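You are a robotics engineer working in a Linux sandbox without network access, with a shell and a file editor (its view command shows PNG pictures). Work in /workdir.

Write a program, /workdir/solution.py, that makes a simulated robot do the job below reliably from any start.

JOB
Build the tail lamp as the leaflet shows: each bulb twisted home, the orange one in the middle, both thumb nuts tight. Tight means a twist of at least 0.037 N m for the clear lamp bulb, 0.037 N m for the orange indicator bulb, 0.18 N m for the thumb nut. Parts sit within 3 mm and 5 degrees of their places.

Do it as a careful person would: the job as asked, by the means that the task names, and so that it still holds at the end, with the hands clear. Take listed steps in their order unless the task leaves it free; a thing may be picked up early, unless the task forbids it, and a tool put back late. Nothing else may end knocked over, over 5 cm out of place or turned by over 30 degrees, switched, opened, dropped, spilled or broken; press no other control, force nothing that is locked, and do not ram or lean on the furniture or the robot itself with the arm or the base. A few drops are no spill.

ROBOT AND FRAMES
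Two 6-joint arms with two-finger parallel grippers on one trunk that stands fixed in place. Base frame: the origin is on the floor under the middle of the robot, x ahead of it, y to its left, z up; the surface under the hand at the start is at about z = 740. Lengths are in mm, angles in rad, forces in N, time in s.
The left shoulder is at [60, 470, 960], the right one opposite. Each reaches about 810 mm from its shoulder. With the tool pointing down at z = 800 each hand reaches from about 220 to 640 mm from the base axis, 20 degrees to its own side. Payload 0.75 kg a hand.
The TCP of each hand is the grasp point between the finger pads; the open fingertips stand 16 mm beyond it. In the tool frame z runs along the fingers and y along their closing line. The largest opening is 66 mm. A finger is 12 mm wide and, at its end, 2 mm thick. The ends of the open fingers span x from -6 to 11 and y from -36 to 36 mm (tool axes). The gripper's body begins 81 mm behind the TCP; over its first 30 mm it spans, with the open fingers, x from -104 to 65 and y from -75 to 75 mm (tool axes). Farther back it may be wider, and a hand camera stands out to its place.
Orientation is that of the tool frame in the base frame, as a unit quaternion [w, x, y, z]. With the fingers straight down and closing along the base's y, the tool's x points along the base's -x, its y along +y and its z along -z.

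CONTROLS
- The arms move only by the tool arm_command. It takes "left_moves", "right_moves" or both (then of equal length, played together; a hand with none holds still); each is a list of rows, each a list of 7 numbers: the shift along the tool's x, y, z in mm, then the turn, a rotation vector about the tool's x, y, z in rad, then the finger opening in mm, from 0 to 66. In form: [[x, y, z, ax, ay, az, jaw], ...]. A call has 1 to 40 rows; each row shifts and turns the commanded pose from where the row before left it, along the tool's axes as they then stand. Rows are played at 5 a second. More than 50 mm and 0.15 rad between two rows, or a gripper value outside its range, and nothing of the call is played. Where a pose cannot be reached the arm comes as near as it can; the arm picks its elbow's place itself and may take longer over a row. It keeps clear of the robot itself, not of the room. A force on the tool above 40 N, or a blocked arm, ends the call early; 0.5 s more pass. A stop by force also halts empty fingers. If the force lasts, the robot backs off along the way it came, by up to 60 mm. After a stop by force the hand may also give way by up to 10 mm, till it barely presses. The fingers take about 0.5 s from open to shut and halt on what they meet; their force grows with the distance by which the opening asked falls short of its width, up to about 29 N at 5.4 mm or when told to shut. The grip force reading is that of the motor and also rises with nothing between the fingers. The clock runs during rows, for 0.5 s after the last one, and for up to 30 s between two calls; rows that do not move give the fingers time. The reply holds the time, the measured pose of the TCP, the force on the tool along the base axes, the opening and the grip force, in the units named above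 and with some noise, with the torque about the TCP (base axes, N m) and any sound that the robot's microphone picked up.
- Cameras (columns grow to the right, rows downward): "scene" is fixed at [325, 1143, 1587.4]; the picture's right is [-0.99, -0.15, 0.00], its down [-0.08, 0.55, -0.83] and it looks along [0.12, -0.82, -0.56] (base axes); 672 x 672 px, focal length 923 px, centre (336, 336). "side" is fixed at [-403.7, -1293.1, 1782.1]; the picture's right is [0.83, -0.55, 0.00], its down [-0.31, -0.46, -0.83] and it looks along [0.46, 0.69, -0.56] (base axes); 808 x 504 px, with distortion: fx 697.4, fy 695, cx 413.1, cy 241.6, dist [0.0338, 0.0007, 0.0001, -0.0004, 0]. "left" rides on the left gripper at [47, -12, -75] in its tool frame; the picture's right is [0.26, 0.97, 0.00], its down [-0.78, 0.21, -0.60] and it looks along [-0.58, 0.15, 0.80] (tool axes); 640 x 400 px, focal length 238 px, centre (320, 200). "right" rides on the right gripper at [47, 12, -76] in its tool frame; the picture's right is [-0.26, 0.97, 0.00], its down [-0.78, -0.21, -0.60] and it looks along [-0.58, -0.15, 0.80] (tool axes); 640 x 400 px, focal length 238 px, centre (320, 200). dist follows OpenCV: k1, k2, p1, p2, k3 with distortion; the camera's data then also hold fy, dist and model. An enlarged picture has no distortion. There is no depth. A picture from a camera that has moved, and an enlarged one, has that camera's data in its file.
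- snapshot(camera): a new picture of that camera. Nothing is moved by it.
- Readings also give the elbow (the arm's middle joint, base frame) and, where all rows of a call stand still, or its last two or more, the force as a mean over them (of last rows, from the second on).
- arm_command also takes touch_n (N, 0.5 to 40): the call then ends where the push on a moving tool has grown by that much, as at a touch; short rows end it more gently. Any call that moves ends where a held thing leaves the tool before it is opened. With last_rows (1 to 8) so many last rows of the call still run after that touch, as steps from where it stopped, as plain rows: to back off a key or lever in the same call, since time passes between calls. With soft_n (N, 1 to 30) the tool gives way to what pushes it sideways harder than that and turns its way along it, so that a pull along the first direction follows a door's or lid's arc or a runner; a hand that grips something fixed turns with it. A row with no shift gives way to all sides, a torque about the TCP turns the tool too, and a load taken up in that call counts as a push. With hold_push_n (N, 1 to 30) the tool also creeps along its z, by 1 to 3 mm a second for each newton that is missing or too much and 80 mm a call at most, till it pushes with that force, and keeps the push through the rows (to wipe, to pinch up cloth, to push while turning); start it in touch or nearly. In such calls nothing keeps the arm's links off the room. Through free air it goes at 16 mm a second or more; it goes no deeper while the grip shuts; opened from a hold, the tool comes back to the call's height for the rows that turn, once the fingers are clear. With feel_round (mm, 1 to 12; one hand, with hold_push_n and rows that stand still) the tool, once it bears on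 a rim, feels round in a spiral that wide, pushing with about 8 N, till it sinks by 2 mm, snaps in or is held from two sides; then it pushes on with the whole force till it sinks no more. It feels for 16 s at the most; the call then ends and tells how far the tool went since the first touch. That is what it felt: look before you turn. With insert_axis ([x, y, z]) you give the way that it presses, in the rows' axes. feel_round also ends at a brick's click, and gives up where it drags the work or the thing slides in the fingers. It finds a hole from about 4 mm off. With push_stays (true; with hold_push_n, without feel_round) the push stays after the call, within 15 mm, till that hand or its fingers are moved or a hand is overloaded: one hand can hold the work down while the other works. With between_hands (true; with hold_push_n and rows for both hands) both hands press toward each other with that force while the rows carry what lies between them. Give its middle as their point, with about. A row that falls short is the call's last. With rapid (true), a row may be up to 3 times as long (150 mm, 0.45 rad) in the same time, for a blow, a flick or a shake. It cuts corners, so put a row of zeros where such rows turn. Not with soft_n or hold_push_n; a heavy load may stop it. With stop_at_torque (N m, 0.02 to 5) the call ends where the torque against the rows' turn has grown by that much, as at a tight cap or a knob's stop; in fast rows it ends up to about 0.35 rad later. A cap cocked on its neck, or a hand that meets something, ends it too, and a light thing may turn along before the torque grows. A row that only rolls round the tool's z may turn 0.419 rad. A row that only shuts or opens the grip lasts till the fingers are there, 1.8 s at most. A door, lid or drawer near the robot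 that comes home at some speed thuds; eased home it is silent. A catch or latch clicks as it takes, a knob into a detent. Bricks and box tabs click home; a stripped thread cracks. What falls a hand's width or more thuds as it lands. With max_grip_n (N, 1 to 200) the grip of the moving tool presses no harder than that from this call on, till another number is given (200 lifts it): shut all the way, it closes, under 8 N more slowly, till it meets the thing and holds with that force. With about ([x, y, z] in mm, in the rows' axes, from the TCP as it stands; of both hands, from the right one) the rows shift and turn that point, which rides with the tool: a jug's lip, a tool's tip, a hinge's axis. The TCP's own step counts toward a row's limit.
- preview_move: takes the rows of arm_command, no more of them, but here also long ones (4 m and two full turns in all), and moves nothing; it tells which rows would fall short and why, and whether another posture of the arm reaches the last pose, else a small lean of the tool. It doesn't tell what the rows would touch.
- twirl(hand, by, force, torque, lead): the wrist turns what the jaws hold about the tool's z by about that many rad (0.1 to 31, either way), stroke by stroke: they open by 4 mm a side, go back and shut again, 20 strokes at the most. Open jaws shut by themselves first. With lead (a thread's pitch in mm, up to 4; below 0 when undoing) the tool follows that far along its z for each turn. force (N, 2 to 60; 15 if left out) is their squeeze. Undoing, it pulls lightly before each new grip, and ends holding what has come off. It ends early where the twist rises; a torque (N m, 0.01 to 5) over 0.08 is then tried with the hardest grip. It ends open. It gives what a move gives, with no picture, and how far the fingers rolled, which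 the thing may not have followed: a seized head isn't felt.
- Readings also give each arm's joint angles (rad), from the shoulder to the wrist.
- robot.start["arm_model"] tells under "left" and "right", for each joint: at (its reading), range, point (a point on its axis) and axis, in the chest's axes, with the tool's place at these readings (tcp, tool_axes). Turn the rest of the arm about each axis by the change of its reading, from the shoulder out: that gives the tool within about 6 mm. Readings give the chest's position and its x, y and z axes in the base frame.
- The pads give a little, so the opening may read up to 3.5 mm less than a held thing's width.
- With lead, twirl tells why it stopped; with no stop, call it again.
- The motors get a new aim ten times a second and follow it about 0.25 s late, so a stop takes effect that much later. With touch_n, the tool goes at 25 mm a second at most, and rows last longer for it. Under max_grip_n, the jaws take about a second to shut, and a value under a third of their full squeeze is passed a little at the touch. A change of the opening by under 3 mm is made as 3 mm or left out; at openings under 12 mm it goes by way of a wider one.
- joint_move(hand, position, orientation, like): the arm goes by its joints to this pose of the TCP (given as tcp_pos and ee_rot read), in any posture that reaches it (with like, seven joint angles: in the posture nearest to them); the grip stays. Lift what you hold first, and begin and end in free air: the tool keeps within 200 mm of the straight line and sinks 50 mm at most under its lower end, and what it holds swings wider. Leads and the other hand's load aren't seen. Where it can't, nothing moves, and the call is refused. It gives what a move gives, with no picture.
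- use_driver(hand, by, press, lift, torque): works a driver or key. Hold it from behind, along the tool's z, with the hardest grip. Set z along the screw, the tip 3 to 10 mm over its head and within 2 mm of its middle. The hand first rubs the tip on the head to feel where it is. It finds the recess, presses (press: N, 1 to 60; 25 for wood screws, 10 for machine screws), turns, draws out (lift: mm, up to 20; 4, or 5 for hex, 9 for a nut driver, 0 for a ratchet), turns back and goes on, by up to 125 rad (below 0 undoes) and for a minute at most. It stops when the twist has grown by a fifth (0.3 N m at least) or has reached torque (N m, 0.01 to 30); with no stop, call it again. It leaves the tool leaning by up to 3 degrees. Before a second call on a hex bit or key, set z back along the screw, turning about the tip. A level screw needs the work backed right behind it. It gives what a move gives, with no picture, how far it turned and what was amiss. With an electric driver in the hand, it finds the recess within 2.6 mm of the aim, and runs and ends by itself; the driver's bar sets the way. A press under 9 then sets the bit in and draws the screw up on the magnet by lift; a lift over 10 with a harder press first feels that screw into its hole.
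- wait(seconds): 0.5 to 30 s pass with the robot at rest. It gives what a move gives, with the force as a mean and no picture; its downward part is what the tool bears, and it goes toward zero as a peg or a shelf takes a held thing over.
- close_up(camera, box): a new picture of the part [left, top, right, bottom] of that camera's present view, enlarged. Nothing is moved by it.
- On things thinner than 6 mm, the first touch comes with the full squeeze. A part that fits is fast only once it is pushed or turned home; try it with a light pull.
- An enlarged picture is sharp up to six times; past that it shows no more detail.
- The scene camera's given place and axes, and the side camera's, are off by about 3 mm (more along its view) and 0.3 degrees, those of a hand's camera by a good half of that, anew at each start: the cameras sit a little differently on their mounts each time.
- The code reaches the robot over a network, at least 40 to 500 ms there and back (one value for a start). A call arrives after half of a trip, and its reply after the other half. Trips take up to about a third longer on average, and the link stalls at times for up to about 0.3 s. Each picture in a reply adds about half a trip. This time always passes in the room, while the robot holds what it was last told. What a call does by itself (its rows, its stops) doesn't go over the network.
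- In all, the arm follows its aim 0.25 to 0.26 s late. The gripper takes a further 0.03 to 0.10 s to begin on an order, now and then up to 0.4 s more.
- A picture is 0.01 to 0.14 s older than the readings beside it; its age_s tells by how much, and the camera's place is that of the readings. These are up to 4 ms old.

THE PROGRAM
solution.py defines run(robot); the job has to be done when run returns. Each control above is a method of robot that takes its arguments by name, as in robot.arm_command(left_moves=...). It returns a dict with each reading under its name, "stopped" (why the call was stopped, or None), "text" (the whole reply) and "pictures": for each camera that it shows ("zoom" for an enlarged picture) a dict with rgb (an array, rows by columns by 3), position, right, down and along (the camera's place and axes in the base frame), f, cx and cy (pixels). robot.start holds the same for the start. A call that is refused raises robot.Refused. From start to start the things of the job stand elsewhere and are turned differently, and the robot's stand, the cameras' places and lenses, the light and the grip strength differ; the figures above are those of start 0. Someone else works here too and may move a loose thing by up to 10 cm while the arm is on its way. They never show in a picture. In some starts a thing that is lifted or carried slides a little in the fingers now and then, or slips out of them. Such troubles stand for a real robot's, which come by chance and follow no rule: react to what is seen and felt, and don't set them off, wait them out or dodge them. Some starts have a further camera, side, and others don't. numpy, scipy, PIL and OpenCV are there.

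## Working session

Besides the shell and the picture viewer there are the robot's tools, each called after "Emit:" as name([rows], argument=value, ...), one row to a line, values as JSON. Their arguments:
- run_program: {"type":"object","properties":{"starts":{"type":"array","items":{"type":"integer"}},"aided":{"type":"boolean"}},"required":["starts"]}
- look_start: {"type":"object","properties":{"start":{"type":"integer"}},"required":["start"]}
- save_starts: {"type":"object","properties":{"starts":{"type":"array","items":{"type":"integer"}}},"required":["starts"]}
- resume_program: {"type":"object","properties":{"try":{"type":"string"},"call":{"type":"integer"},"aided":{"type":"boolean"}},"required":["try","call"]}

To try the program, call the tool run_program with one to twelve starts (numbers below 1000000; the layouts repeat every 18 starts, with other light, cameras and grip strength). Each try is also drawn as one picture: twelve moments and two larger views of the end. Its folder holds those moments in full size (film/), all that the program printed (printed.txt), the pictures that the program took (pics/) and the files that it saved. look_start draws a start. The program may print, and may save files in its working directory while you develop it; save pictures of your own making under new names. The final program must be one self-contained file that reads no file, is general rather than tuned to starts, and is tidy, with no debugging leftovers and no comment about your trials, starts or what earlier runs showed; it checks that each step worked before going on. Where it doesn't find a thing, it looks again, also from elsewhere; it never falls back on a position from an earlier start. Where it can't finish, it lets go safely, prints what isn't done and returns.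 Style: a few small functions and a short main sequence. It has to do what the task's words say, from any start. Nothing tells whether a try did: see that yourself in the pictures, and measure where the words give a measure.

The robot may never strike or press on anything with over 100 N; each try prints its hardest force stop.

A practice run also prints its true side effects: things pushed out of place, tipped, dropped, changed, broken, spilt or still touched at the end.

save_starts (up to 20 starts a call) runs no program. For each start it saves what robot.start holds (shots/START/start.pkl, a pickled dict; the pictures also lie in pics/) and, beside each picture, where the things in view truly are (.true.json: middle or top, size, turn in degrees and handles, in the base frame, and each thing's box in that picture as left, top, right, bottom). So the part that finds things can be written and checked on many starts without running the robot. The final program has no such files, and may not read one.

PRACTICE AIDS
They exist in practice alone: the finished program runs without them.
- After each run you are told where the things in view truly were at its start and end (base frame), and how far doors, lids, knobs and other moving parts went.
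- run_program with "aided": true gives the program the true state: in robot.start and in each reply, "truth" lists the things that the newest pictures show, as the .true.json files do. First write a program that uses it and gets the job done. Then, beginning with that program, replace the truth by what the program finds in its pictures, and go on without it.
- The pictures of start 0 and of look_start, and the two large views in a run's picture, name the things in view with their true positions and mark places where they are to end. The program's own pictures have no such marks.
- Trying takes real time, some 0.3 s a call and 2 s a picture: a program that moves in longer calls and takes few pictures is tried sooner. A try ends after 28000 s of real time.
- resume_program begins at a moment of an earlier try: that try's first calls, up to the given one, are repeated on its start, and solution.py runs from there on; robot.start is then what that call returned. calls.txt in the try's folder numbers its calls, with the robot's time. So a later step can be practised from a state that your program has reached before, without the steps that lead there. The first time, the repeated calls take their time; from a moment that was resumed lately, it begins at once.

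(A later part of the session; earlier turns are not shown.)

Emit:
run_program(starts=[700127,850626,655903,739107,625932,180777,360664,564668,461805,757813,652440,902807])

```text
start 700127: the program ran to its end; ended at 2653 s after 1399 calls; force stops 0; side effects: none; picture: runs/058_start700127/film.png
truly, at the start (base frame, mm): lamp housing middle [344.0, 152.0, 763.0], turned 76.0 degrees; red lens middle [508.0, 383.0, 762.0], turned 19.0 degrees; orange lens middle [263.0, 496.0, 762.0], turned 0.0 degrees; clear lens middle [355.0, 481.0, 762.0], turned -108.0 degrees; lamp bezel middle [534.0, -21.0, 744.0], turned 89.0 degrees; clear lamp bulb middle [240.0, -142.0, 751.0], turned 78.0 degrees; orange indicator bulb middle [447.0, -107.0, 751.0], turned -27.0 degrees; clear lamp bulb middle [219.0, -233.0, 751.0], turned 145.0 degrees; thumb nut middle [367.0, -54.0, 748.0], turned -22.0 degrees; thumb nut middle [228.0, 23.0, 748.0], turned 31.0 degrees; bulb block middle [350.0, -190.0, 748.0], turned -90.0 degrees; leaflet middle [743.0, 113.0, 873.0], turned -86.0 degrees
truly, at the end (base frame, mm): lamp housing middle [336.0, 147.0, 763.0], turned 78.0 degrees; red lens middle [324.0, 88.0, 778.0], turned -12.0 degrees; orange lens middle [338.0, 155.0, 778.0], turned -102.0 degrees; clear lens middle [352.0, 221.0, 778.0], turned 168.0 degrees; lamp bezel middle [338.0, 155.0, 766.0], turned -102.0 degrees; clear lamp bulb middle [352.0, 222.0, 770.0], turned -46.0 degrees; orange indicator bulb middle [338.0, 155.0, 770.0], turned 160.0 degrees; clear lamp bulb middle [324.0, 89.0, 770.0], turned 1.0 degrees; thumb nut middle [310.0, 23.0, 779.0], turned 45.0 degrees; thumb nut middle [366.0, 287.0, 779.0], turned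 -156.0 degrees

start 850626: the program ran to its end; ended at 2521 s after 1424 calls; force stops 0; side effects: none; picture: runs/058_start850626/film.png
truly, at the start (base frame, mm): lamp housing middle [505.0, 3.0, 763.0], turned -87.0 degrees; red lens middle [448.0, 238.0, 762.0], turned -97.0 degrees; orange lens middle [442.0, 394.0, 762.0], turned -88.0 degrees; clear lens middle [382.0, 74.0, 762.0], turned 47.0 degrees; lamp bezel middle [665.0, -129.0, 744.0], turned -92.0 degrees; clear lamp bulb middle [393.0, -409.0, 751.0], turned 45.0 degrees; orange indicator bulb middle [639.0, -369.0, 751.0], turned 174.0 degrees; clear lamp bulb middle [418.0, -257.0, 751.0], turned -84.0 degrees; thumb nut middle [362.0, -151.0, 748.0], turned -166.0 degrees; thumb nut middle [377.0, -499.0, 748.0], turned 7.0 degrees; bulb block middle [500.0, -340.0, 748.0], turned -90.0 degrees
truly, at the end (base frame, mm): lamp housing middle [489.0, 1.0, 763.0], turned -85.0 degrees; red lens middle [483.0, 61.0, 778.0], turned 95.0 degrees; orange lens middle [490.0, -7.0, 778.0], turned 95.0 degrees; clear lens middle [496.0, -75.0, 778.0], turned 95.0 degrees; lamp bezel middle [490.0, -7.0, 766.0], turned -85.0 degrees; clear lamp bulb middle [496.0, -75.0, 770.0], turned 104.0 degrees; orange indicator bulb middle [489.0, -7.0, 770.0], turned 177.0 degrees; clear lamp bulb middle [483.0, 61.0, 770.0], turned 147.0 degrees; thumb nut middle [477.0, 127.0, 779.0], turned -108.0 degrees; thumb nut middle [502.0, -142.0, 779.0], turned 145.0 degrees; bulb block middle [500.0, -340.0, 748.0], turned -90.0 degrees

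start 655903: the program ran to its end; ended at 2767 s after 1319 calls; force stops 0; side effects: none; picture: runs/058_start655903/film.png
truly, at the start (base frame, mm): lamp housing middle [490.0, 88.0, 763.0], turned -81.0 degrees; red lens middle [354.0, 427.0, 762.0], turned 93.0 degrees; orange lens middle [366.0, 192.0, 762.0], turned 92.0 degrees; clear lens middle [513.0, 346.0, 762.0], turned 177.0 degrees; lamp bezel middle [638.0, 225.0, 744.0], turned -101.0 degrees; clear lamp bulb middle [380.0, -270.0, 751.0], turned -121.0 degrees; orange indicator bulb middle [562.0, -259.0, 751.0], turned -36.0 degrees; clear lamp bulb middle [323.0, -134.0, 751.0], turned -149.0 degrees; thumb nut middle [289.0, -54.0, 748.0], turned 82.0 degrees; thumb nut middle [381.0, 14.0, 748.0], turned 34.0 degrees; bulb block middle [450.0, -240.0, 748.0], turned -90.0 degrees
truly, at the end (base frame, mm): lamp housing middle [494.0, 78.0, 763.0], turned -88.0 degrees; red lens middle [491.0, 137.0, 778.0], turned -178.0 degrees; orange lens middle [494.0, 70.0, 778.0], turned 92.0 degrees; clear lens middle [497.0, 2.0, 778.0], turned -178.0 degrees; lamp bezel middle [494.0, 70.0, 766.0], turned -88.0 degrees; clear lamp bulb middle [497.0, 2.0, 770.0], turned 64.0 degrees; orange indicator bulb middle [494.0, 70.0, 770.0], turned -174.0 degrees; clear lamp bulb middle [491.0, 138.0, 770.0], turned 11.0 degrees; thumb nut middle [500.0, -65.0, 779.0], turned 115.0 degrees; thumb nut middle [488.0, 205.0, 779.0], turned 108.0 degrees
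1398 mount the orange lens: the orange lens slipped out of the fingers
1719 mount the bezel: the bezel does not sit in its place

start 739107: the program ran to its end; ended at 2646 s after 1317 calls; force stops 0; side effects: none; picture: runs/058_start739107/film.png
truly, at the start (base frame, mm): lamp housing middle [407.0, 106.0, 763.0], turned -95.0 degrees; red lens middle [573.0, 291.0, 762.0], turned -19.0 degrees; orange lens middle [270.0, 300.0, 762.0], turned 0.0 degrees; clear lens middle [521.0, 428.0, 762.0], turned 133.0 degrees; lamp bezel middle [563.0, 7.0, 744.0], turned -99.0 degrees; clear lamp bulb middle [288.0, 103.0, 751.0], turned 87.0 degrees; orange indicator bulb middle [445.0, -284.0, 751.0], turned 40.0 degrees; clear lamp bulb middle [274.0, -92.0, 751.0], turned -171.0 degrees; thumb nut middle [390.0, -422.0, 748.0], turned -142.0 degrees; thumb nut middle [524.0, -208.0, 748.0], turned 148.0 degrees; bulb block middle [384.0, -211.0, 748.0], turned -68.0 degrees
truly, at the end (base frame, mm): lamp housing middle [391.0, 111.0, 763.0], turned -100.0 degrees; red lens middle [401.0, 169.0, 778.0], turned -99.0 degrees; orange lens middle [390.0, 102.0, 778.0], turned 80.0 degrees; clear lens middle [378.0, 36.0, 778.0], turned -10.0 degrees; lamp bezel middle [389.0, 102.0, 766.0], turned -100.0 degrees; clear lamp bulb middle [401.0, 169.0, 770.0], turned 68.0 degrees; orange indicator bulb middle [389.0, 102.0, 770.0], turned 176.0 degrees; clear lamp bulb middle [378.0, 35.0, 770.0], turned 7.0 degrees; thumb nut middle [366.0, -31.0, 779.0], turned 13.0 degrees; thumb nut middle [413.0, 235.0, 779.0], turned -136.0 degrees

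start 625932: the program ran to its end; ended at 2768 s after 1523 calls; force stops 1, the hardest at 42 N; side effects: none; picture: runs/058_start625932/film.png
truly, at the start (base frame, mm): lamp housing middle [505.0, 3.0, 763.0], turned -87.0 degrees; red lens middle [448.0, 239.0, 762.0], turned -97.0 degrees; orange lens middle [442.0, 395.0, 762.0], turned -88.0 degrees; clear lens middle [382.0, 74.0, 762.0], turned 47.0 degrees; lamp bezel middle [665.0, -129.0, 744.0], turned -92.0 degrees; clear lamp bulb middle [393.0, -409.0, 751.0], turned 45.0 degrees; orange indicator bulb middle [639.0, -368.0, 751.0], turned 174.0 degrees; clear lamp bulb middle [418.0, -257.0, 751.0], turned -84.0 degrees; thumb nut middle [362.0, -151.0, 748.0], turned -166.0 degrees; thumb nut middle [377.0, -499.0, 748.0], turned 7.0 degrees; bulb block middle [500.0, -340.0, 748.0], turned -90.0 degrees
truly, at the end (base frame, mm): lamp housing middle [509.0, 14.0, 763.0], turned -93.0 degrees; red lens middle [512.0, 73.0, 778.0], turned 87.0 degrees; orange lens middle [508.0, 5.0, 778.0], turned 87.0 degrees; clear lens middle [505.0, -63.0, 778.0], turned 87.0 degrees; lamp bezel middle [508.0, 4.0, 766.0], turned -93.0 degrees; clear lamp bulb middle [505.0, -63.0, 770.0], turned -42.0 degrees; orange indicator bulb middle [509.0, 5.0, 770.0], turned 47.0 degrees; clear lamp bulb middle [512.0, 73.0, 770.0], turned 106.0 degrees; thumb nut middle [516.0, 140.0, 779.0], turned -119.0 degrees; thumb nut middle [502.0, -130.0, 779.0], turned 13.0 degrees; bulb block middle [500.0, -340.0, 748.0], turned -90.0 degrees
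890 mount the clear bulb: stopped in row 3 (right hand): the force on the tool passed its limit at 42 N (the readings are from after the stop); the commanded pose is now the measured one
939 mount the clear bulb: the right hand stays 4 mm off its aim
1019 mount the clear bulb: the right hand stays 4 mm off its aim

start 180777: the program ran to its end; ended at 2787 s after 1439 calls; force stops 0; side effects: none; picture: runs/058_start180777/film.png
truly, at the start (base frame, mm): lamp housing middle [244.0, 135.0, 763.0], turned -85.0 degrees; red lens middle [277.0, 430.0, 762.0], turned -161.0 degrees; orange lens middle [430.0, 212.0, 762.0], turned 178.0 degrees; clear lens middle [479.0, 413.0, 762.0], turned -79.0 degrees; lamp bezel middle [481.0, -39.0, 744.0], turned -104.0 degrees; clear lamp bulb middle [432.0, -274.0, 751.0], turned -44.0 degrees; orange indicator bulb middle [366.0, -409.0, 751.0], turned -79.0 degrees; clear lamp bulb middle [247.0, -81.0, 751.0], turned 81.0 degrees; thumb nut middle [365.0, 1.0, 748.0], turned 153.0 degrees; thumb nut middle [495.0, -258.0, 748.0], turned 35.0 degrees; bulb block middle [350.0, -240.0, 748.0], turned -90.0 degrees
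truly, at the end (base frame, mm): lamp housing middle [260.0, 133.0, 763.0], turned -89.0 degrees; red lens middle [258.0, 192.0, 778.0], turned 91.0 degrees; orange lens middle [260.0, 124.0, 778.0], turned -179.0 degrees; clear lens middle [262.0, 56.0, 778.0], turned -89.0 degrees; lamp bezel middle [260.0, 124.0, 766.0], turned 91.0 degrees; clear lamp bulb middle [262.0, 56.0, 770.0], turned -93.0 degrees; orange indicator bulb middle [260.0, 124.0, 770.0], turned 155.0 degrees; clear lamp bulb middle [258.0, 192.0, 770.0], turned -27.0 degrees; thumb nut middle [257.0, 259.0, 779.0], turned 36.0 degrees; thumb nut middle [264.0, -11.0, 779.0], turned 17.0 degrees; bulb block middle [350.0, -240.0, 748.0], turned -90.0 degrees

start 360664: the program ran to its end; ended at 2435 s after 1230 calls; force stops 0; side effects: none; picture: runs/058_start360664/film.png
truly, at the start (base frame, mm): lamp housing middle [301.0, -32.0, 763.0], turned 116.0 degrees; red lens middle [369.0, 195.0, 762.0], turned -87.0 degrees; orange lens middle [259.0, 254.0, 762.0], turned 160.0 degrees; clear lens middle [478.0, 168.0, 762.0], turned -150.0 degrees; lamp bezel middle [513.0, -82.0, 744.0], turned -88.0 degrees; clear lamp bulb middle [436.0, -405.0, 751.0], turned -106.0 degrees; orange indicator bulb middle [252.0, -261.0, 751.0], turned 122.0 degrees; clear lamp bulb middle [411.0, -279.0, 751.0], turned -72.0 degrees; thumb nut middle [240.0, -541.0, 748.0], turned 80.0 degrees; thumb nut middle [287.0, -365.0, 748.0], turned 89.0 degrees; bulb block middle [350.0, -390.0, 748.0], turned -90.0 degrees; leaflet middle [733.0, 20.0, 873.0], turned -91.0 degrees
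truly, at the end (base frame, mm): lamp housing middle [316.0, -27.0, 763.0], turned 112.0 degrees; red lens middle [339.0, -82.0, 778.0], turned -68.0 degrees; orange lens middle [313.0, -20.0, 778.0], turned 112.0 degrees; clear lens middle [287.0, 43.0, 778.0], turned -158.0 degrees; lamp bezel middle [313.0, -19.0, 766.0], turned -68.0 degrees; clear lamp bulb middle [339.0, -82.0, 770.0], turned 56.0 degrees; clear lamp bulb middle [288.0, 44.0, 770.0], turned -128.0 degrees; thumb nut middle [364.0, -144.0, 779.0], turned 41.0 degrees; thumb nut middle [262.0, 106.0, 779.0], turned -6.0 degrees; bulb block middle [350.0, -390.0, 748.0], turned -90.0 degrees

start 564668: the program ran to its end; ended at 3182 s after 1496 calls; force stops 0; side effects: none; picture: runs/058_start564668/film.png
truly, at the start (base frame, mm): lamp housing middle [404.0, 37.0, 763.0], turned -87.0 degrees; red lens middle [273.0, 81.0, 762.0], turned -25.0 degrees; orange lens middle [299.0, 367.0, 762.0], turned -176.0 degrees; clear lens middle [523.0, 311.0, 762.0], turned -145.0 degrees; lamp bezel middle [535.0, 64.0, 744.0], turned 100.0 degrees; clear lamp bulb middle [253.0, -165.0, 751.0], turned -151.0 degrees; orange indicator bulb middle [557.0, -161.0, 751.0], turned -5.0 degrees; clear lamp bulb middle [326.0, -200.0, 751.0], turned 58.0 degrees; thumb nut middle [281.0, -26.0, 748.0], turned 122.0 degrees; thumb nut middle [471.0, -177.0, 748.0], turned -129.0 degrees; bulb block middle [400.0, -240.0, 748.0], turned -90.0 degrees
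truly, at the end (base frame, mm): lamp housing middle [400.0, 35.0, 763.0], turned -87.0 degrees; red lens middle [397.0, 95.0, 778.0], turned 3.0 degrees; orange lens middle [401.0, 26.0, 778.0], turned -87.0 degrees; clear lens middle [404.0, -41.0, 778.0], turned 93.0 degrees; lamp bezel middle [401.0, 27.0, 766.0], turned 93.0 degrees; clear lamp bulb middle [397.0, 95.0, 770.0], turned 55.0 degrees; orange indicator bulb middle [400.0, 27.0, 770.0], turned 106.0 degrees; clear lamp bulb middle [404.0, -41.0, 770.0], turned 89.0 degrees; thumb nut middle [393.0, 162.0, 779.0], turned -162.0 degrees; thumb nut middle [407.0, -108.0, 779.0], turned -140.0 degrees; bulb block middle [400.0, -240.0, 748.0], turned -90.0 degrees
1464 mount the clear lens: the clear lens is not seen where it should be
2036 mount the clear lens: the clear lens is not seen where it should be

start 461805: the program ran to its end; ended at 2897 s after 1534 calls; force stops 0; side effects: none; picture: runs/058_start461805/film.png
truly, at the start (base frame, mm): lamp housing middle [359.0, 22.0, 763.0], turned 72.0 degrees; red lens middle [314.0, 295.0, 762.0], turned -73.0 degrees; orange lens middle [380.0, 393.0, 762.0], turned 80.0 degrees; clear lens middle [523.0, 265.0, 762.0], turned 24.0 degrees; lamp bezel middle [526.0, 10.0, 744.0], turned -89.0 degrees; clear lamp bulb middle [334.0, -243.0, 751.0], turned -19.0 degrees; orange indicator bulb middle [460.0, -351.0, 751.0], turned -30.0 degrees; clear lamp bulb middle [258.0, -398.0, 751.0], turned 174.0 degrees; thumb nut middle [263.0, -303.0, 748.0], turned 49.0 degrees; thumb nut middle [588.0, -307.0, 748.0], turned 93.0 degrees; bulb block middle [440.0, -257.0, 748.0], turned -95.0 degrees; leaflet middle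 [702.0, -12.0, 873.0], turned -91.0 degrees
truly, at the end (base frame, mm): lamp housing middle [349.0, 20.0, 763.0], turned 72.0 degrees; red lens middle [331.0, -36.0, 778.0], turned 72.0 degrees; orange lens middle [351.0, 28.0, 778.0], turned -108.0 degrees; clear lens middle [372.0, 93.0, 778.0], turned -18.0 degrees; lamp bezel middle [351.0, 29.0, 766.0], turned -108.0 degrees; clear lamp bulb middle [373.0, 93.0, 770.0], turned -174.0 degrees; orange indicator bulb middle [352.0, 28.0, 770.0], turned -110.0 degrees; clear lamp bulb middle [331.0, -37.0, 770.0], turned -143.0 degrees; thumb nut middle [311.0, -100.0, 779.0], turned 153.0 degrees; thumb nut middle [393.0, 157.0, 779.0], turned 167.0 degrees; bulb block middle [438.0, -256.0, 748.0], turned -97.0 degrees
1086 mount the red lens: the red lens slipped out of the fingers
1350 mount the red lens: the red lens does not sit in its place
1512 mount the orange lens: the orange lens slipped out of the fingers
1841 mount the nut: the nut slipped out of the fingers

start 757813: the program ran to its end; ended at 2819 s after 1385 calls; force stops 0; side effects: none; picture: runs/058_start757813/film.png
truly, at the start (base frame, mm): lamp housing middle [365.0, 19.0, 763.0], turned 80.0 degrees; red lens middle [236.0, 176.0, 762.0], turned 76.0 degrees; orange lens middle [326.0, 375.0, 762.0], turned -172.0 degrees; clear lens middle [356.0, 253.0, 762.0], turned -4.0 degrees; lamp bezel middle [490.0, -13.0, 744.0], turned -89.0 degrees; clear lamp bulb middle [252.0, -68.0, 751.0], turned 131.0 degrees; orange indicator bulb middle [223.0, -365.0, 751.0], turned -130.0 degrees; clear lamp bulb middle [432.0, -346.0, 751.0], turned -86.0 degrees; thumb nut middle [413.0, -256.0, 748.0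], turned 156.0 degrees; thumb nut middle [381.0, -186.0, 748.0], turned 6.0 degrees; bulb block middle [350.0, -340.0, 748.0], turned -90.0 degrees; leaflet middle [724.0, 47.0, 873.0], turned -81.0 degrees
truly, at the end (base frame, mm): lamp housing middle [358.0, 19.0, 763.0], turned 80.0 degrees; red lens middle [348.0, -40.0, 778.0], turned 170.0 degrees; orange lens middle [359.0, 28.0, 778.0], turned -100.0 degrees; clear lens middle [370.0, 94.0, 778.0], turned 80.0 degrees; lamp bezel middle [359.0, 28.0, 766.0], turned -100.0 degrees; clear lamp bulb middle [371.0, 95.0, 770.0], turned -31.0 degrees; orange indicator bulb middle [359.0, 28.0, 770.0], turned 105.0 degrees; clear lamp bulb middle [348.0, -39.0, 770.0], turned 40.0 degrees; thumb nut middle [336.0, -106.0, 779.0], turned -166.0 degrees; thumb nut middle [382.0, 161.0, 779.0], turned 128.0 degrees; bulb block middle [350.0, -340.0, 748.0], turned -90.0 degrees
1077 mount the clear bulb: the clear bulb does not go into its socket
1712 mount the nut: the fingers closed to 0.0 mm on what should be the nut
2240 mount the nut: the stud is not seen where it should be

start 652440: the program ran to its end; ended at 2298 s after 1251 calls; force stops 0; side effects: none; picture: runs/058_start652440/film.png
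truly, at the start (base frame, mm): lamp housing middle [415.0, 50.0, 763.0], turned 116.0 degrees; red lens middle [477.0, 330.0, 762.0], turned -94.0 degrees; orange lens middle [332.0, 262.0, 762.0], turned -2.0 degrees; clear lens middle [367.0, 424.0, 762.0], turned 93.0 degrees; lamp bezel middle [583.0, 156.0, 744.0], turned 87.0 degrees; clear lamp bulb middle [459.0, -397.0, 751.0], turned -83.0 degrees; orange indicator bulb middle [596.0, -114.0, 751.0], turned -110.0 degrees; clear lamp bulb middle [337.0, -230.0, 751.0], turned -55.0 degrees; thumb nut middle [555.0, -229.0, 748.0], turned -169.0 degrees; thumb nut middle [542.0, -177.0, 748.0], turned 71.0 degrees; bulb block middle [450.0, -240.0, 748.0], turned -90.0 degrees
truly, at the end (base frame, mm): lamp housing middle [390.0, 45.0, 763.0], turned 117.0 degrees; red lens middle [417.0, -9.0, 778.0], turned -63.0 degrees; orange lens middle [386.0, 52.0, 778.0], turned -153.0 degrees; clear lens middle [356.0, 113.0, 778.0], turned 27.0 degrees; lamp bezel middle [386.0, 52.0, 766.0], turned 117.0 degrees; clear lamp bulb middle [417.0, -8.0, 770.0], turned 63.0 degrees; orange indicator bulb middle [386.0, 52.0, 770.0], turned 173.0 degrees; clear lamp bulb middle [355.0, 113.0, 770.0], turned 133.0 degrees; thumb nut middle [447.0, -68.0, 779.0], turned -171.0 degrees; thumb nut middle [325.0, 173.0, 779.0], turned 109.0 degrees
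1109 mount the red lens: the red lens slipped out of the fingers

start 902807: the program ran to its end; ended at 2275 s after 1231 calls; force stops 0; side effects: none; picture: runs/058_start902807/film.png
truly, at the start (base frame, mm): lamp housing middle [344.0, 152.0, 763.0], turned 76.0 degrees; red lens middle [508.0, 383.0, 762.0], turned 19.0 degrees; orange lens middle [263.0, 496.0, 762.0], turned 0.0 degrees; clear lens middle [355.0, 481.0, 762.0], turned -108.0 degrees; lamp bezel middle [534.0, -21.0, 744.0], turned 89.0 degrees; clear lamp bulb middle [240.0, -142.0, 751.0], turned 78.0 degrees; orange indicator bulb middle [447.0, -107.0, 751.0], turned -27.0 degrees; clear lamp bulb middle [219.0, -233.0, 751.0], turned 145.0 degrees; thumb nut middle [367.0, -54.0, 748.0], turned -22.0 degrees; thumb nut middle [228.0, 23.0, 748.0], turned 31.0 degrees; bulb block middle [350.0, -190.0, 748.0], turned -90.0 degrees
truly, at the end (base frame, mm): lamp housing middle [332.0, 153.0, 763.0], turned 72.0 degrees; red lens middle [314.0, 96.0, 778.0], turned -18.0 degrees; orange lens middle [335.0, 162.0, 778.0], turned -108.0 degrees; clear lens middle [356.0, 227.0, 778.0], turned 162.0 degrees; lamp bezel middle [336.0, 161.0, 766.0], turned -108.0 degrees; clear lamp bulb middle [356.0, 226.0, 770.0], turned -41.0 degrees; orange indicator bulb middle [335.0, 162.0, 770.0], turned 137.0 degrees; clear lamp bulb middle [314.0, 97.0, 770.0], turned -104.0 degrees; thumb nut middle [293.0, 33.0, 779.0], turned -63.0 degrees; thumb nut middle [377.0, 290.0, 779.0], turned -110.0 degrees
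```

```bash
cd /workdir; ls; wc -l src/*.py; awk 'length>120' src/*.py | head
```

```text
__pycache__
dev
pics
runs
shots
solution.py
src
start0
tmp
  103 src/a_geom.py
  215 src/b_shapes.py
  258 src/c_vision.py
  280 src/d_arm.py
  242 src/e_plan.py
   64 src/f_cal.py
  157 src/g_find.py
  429 src/h_steps.py
   49 src/i_main.py
 1797 total
```

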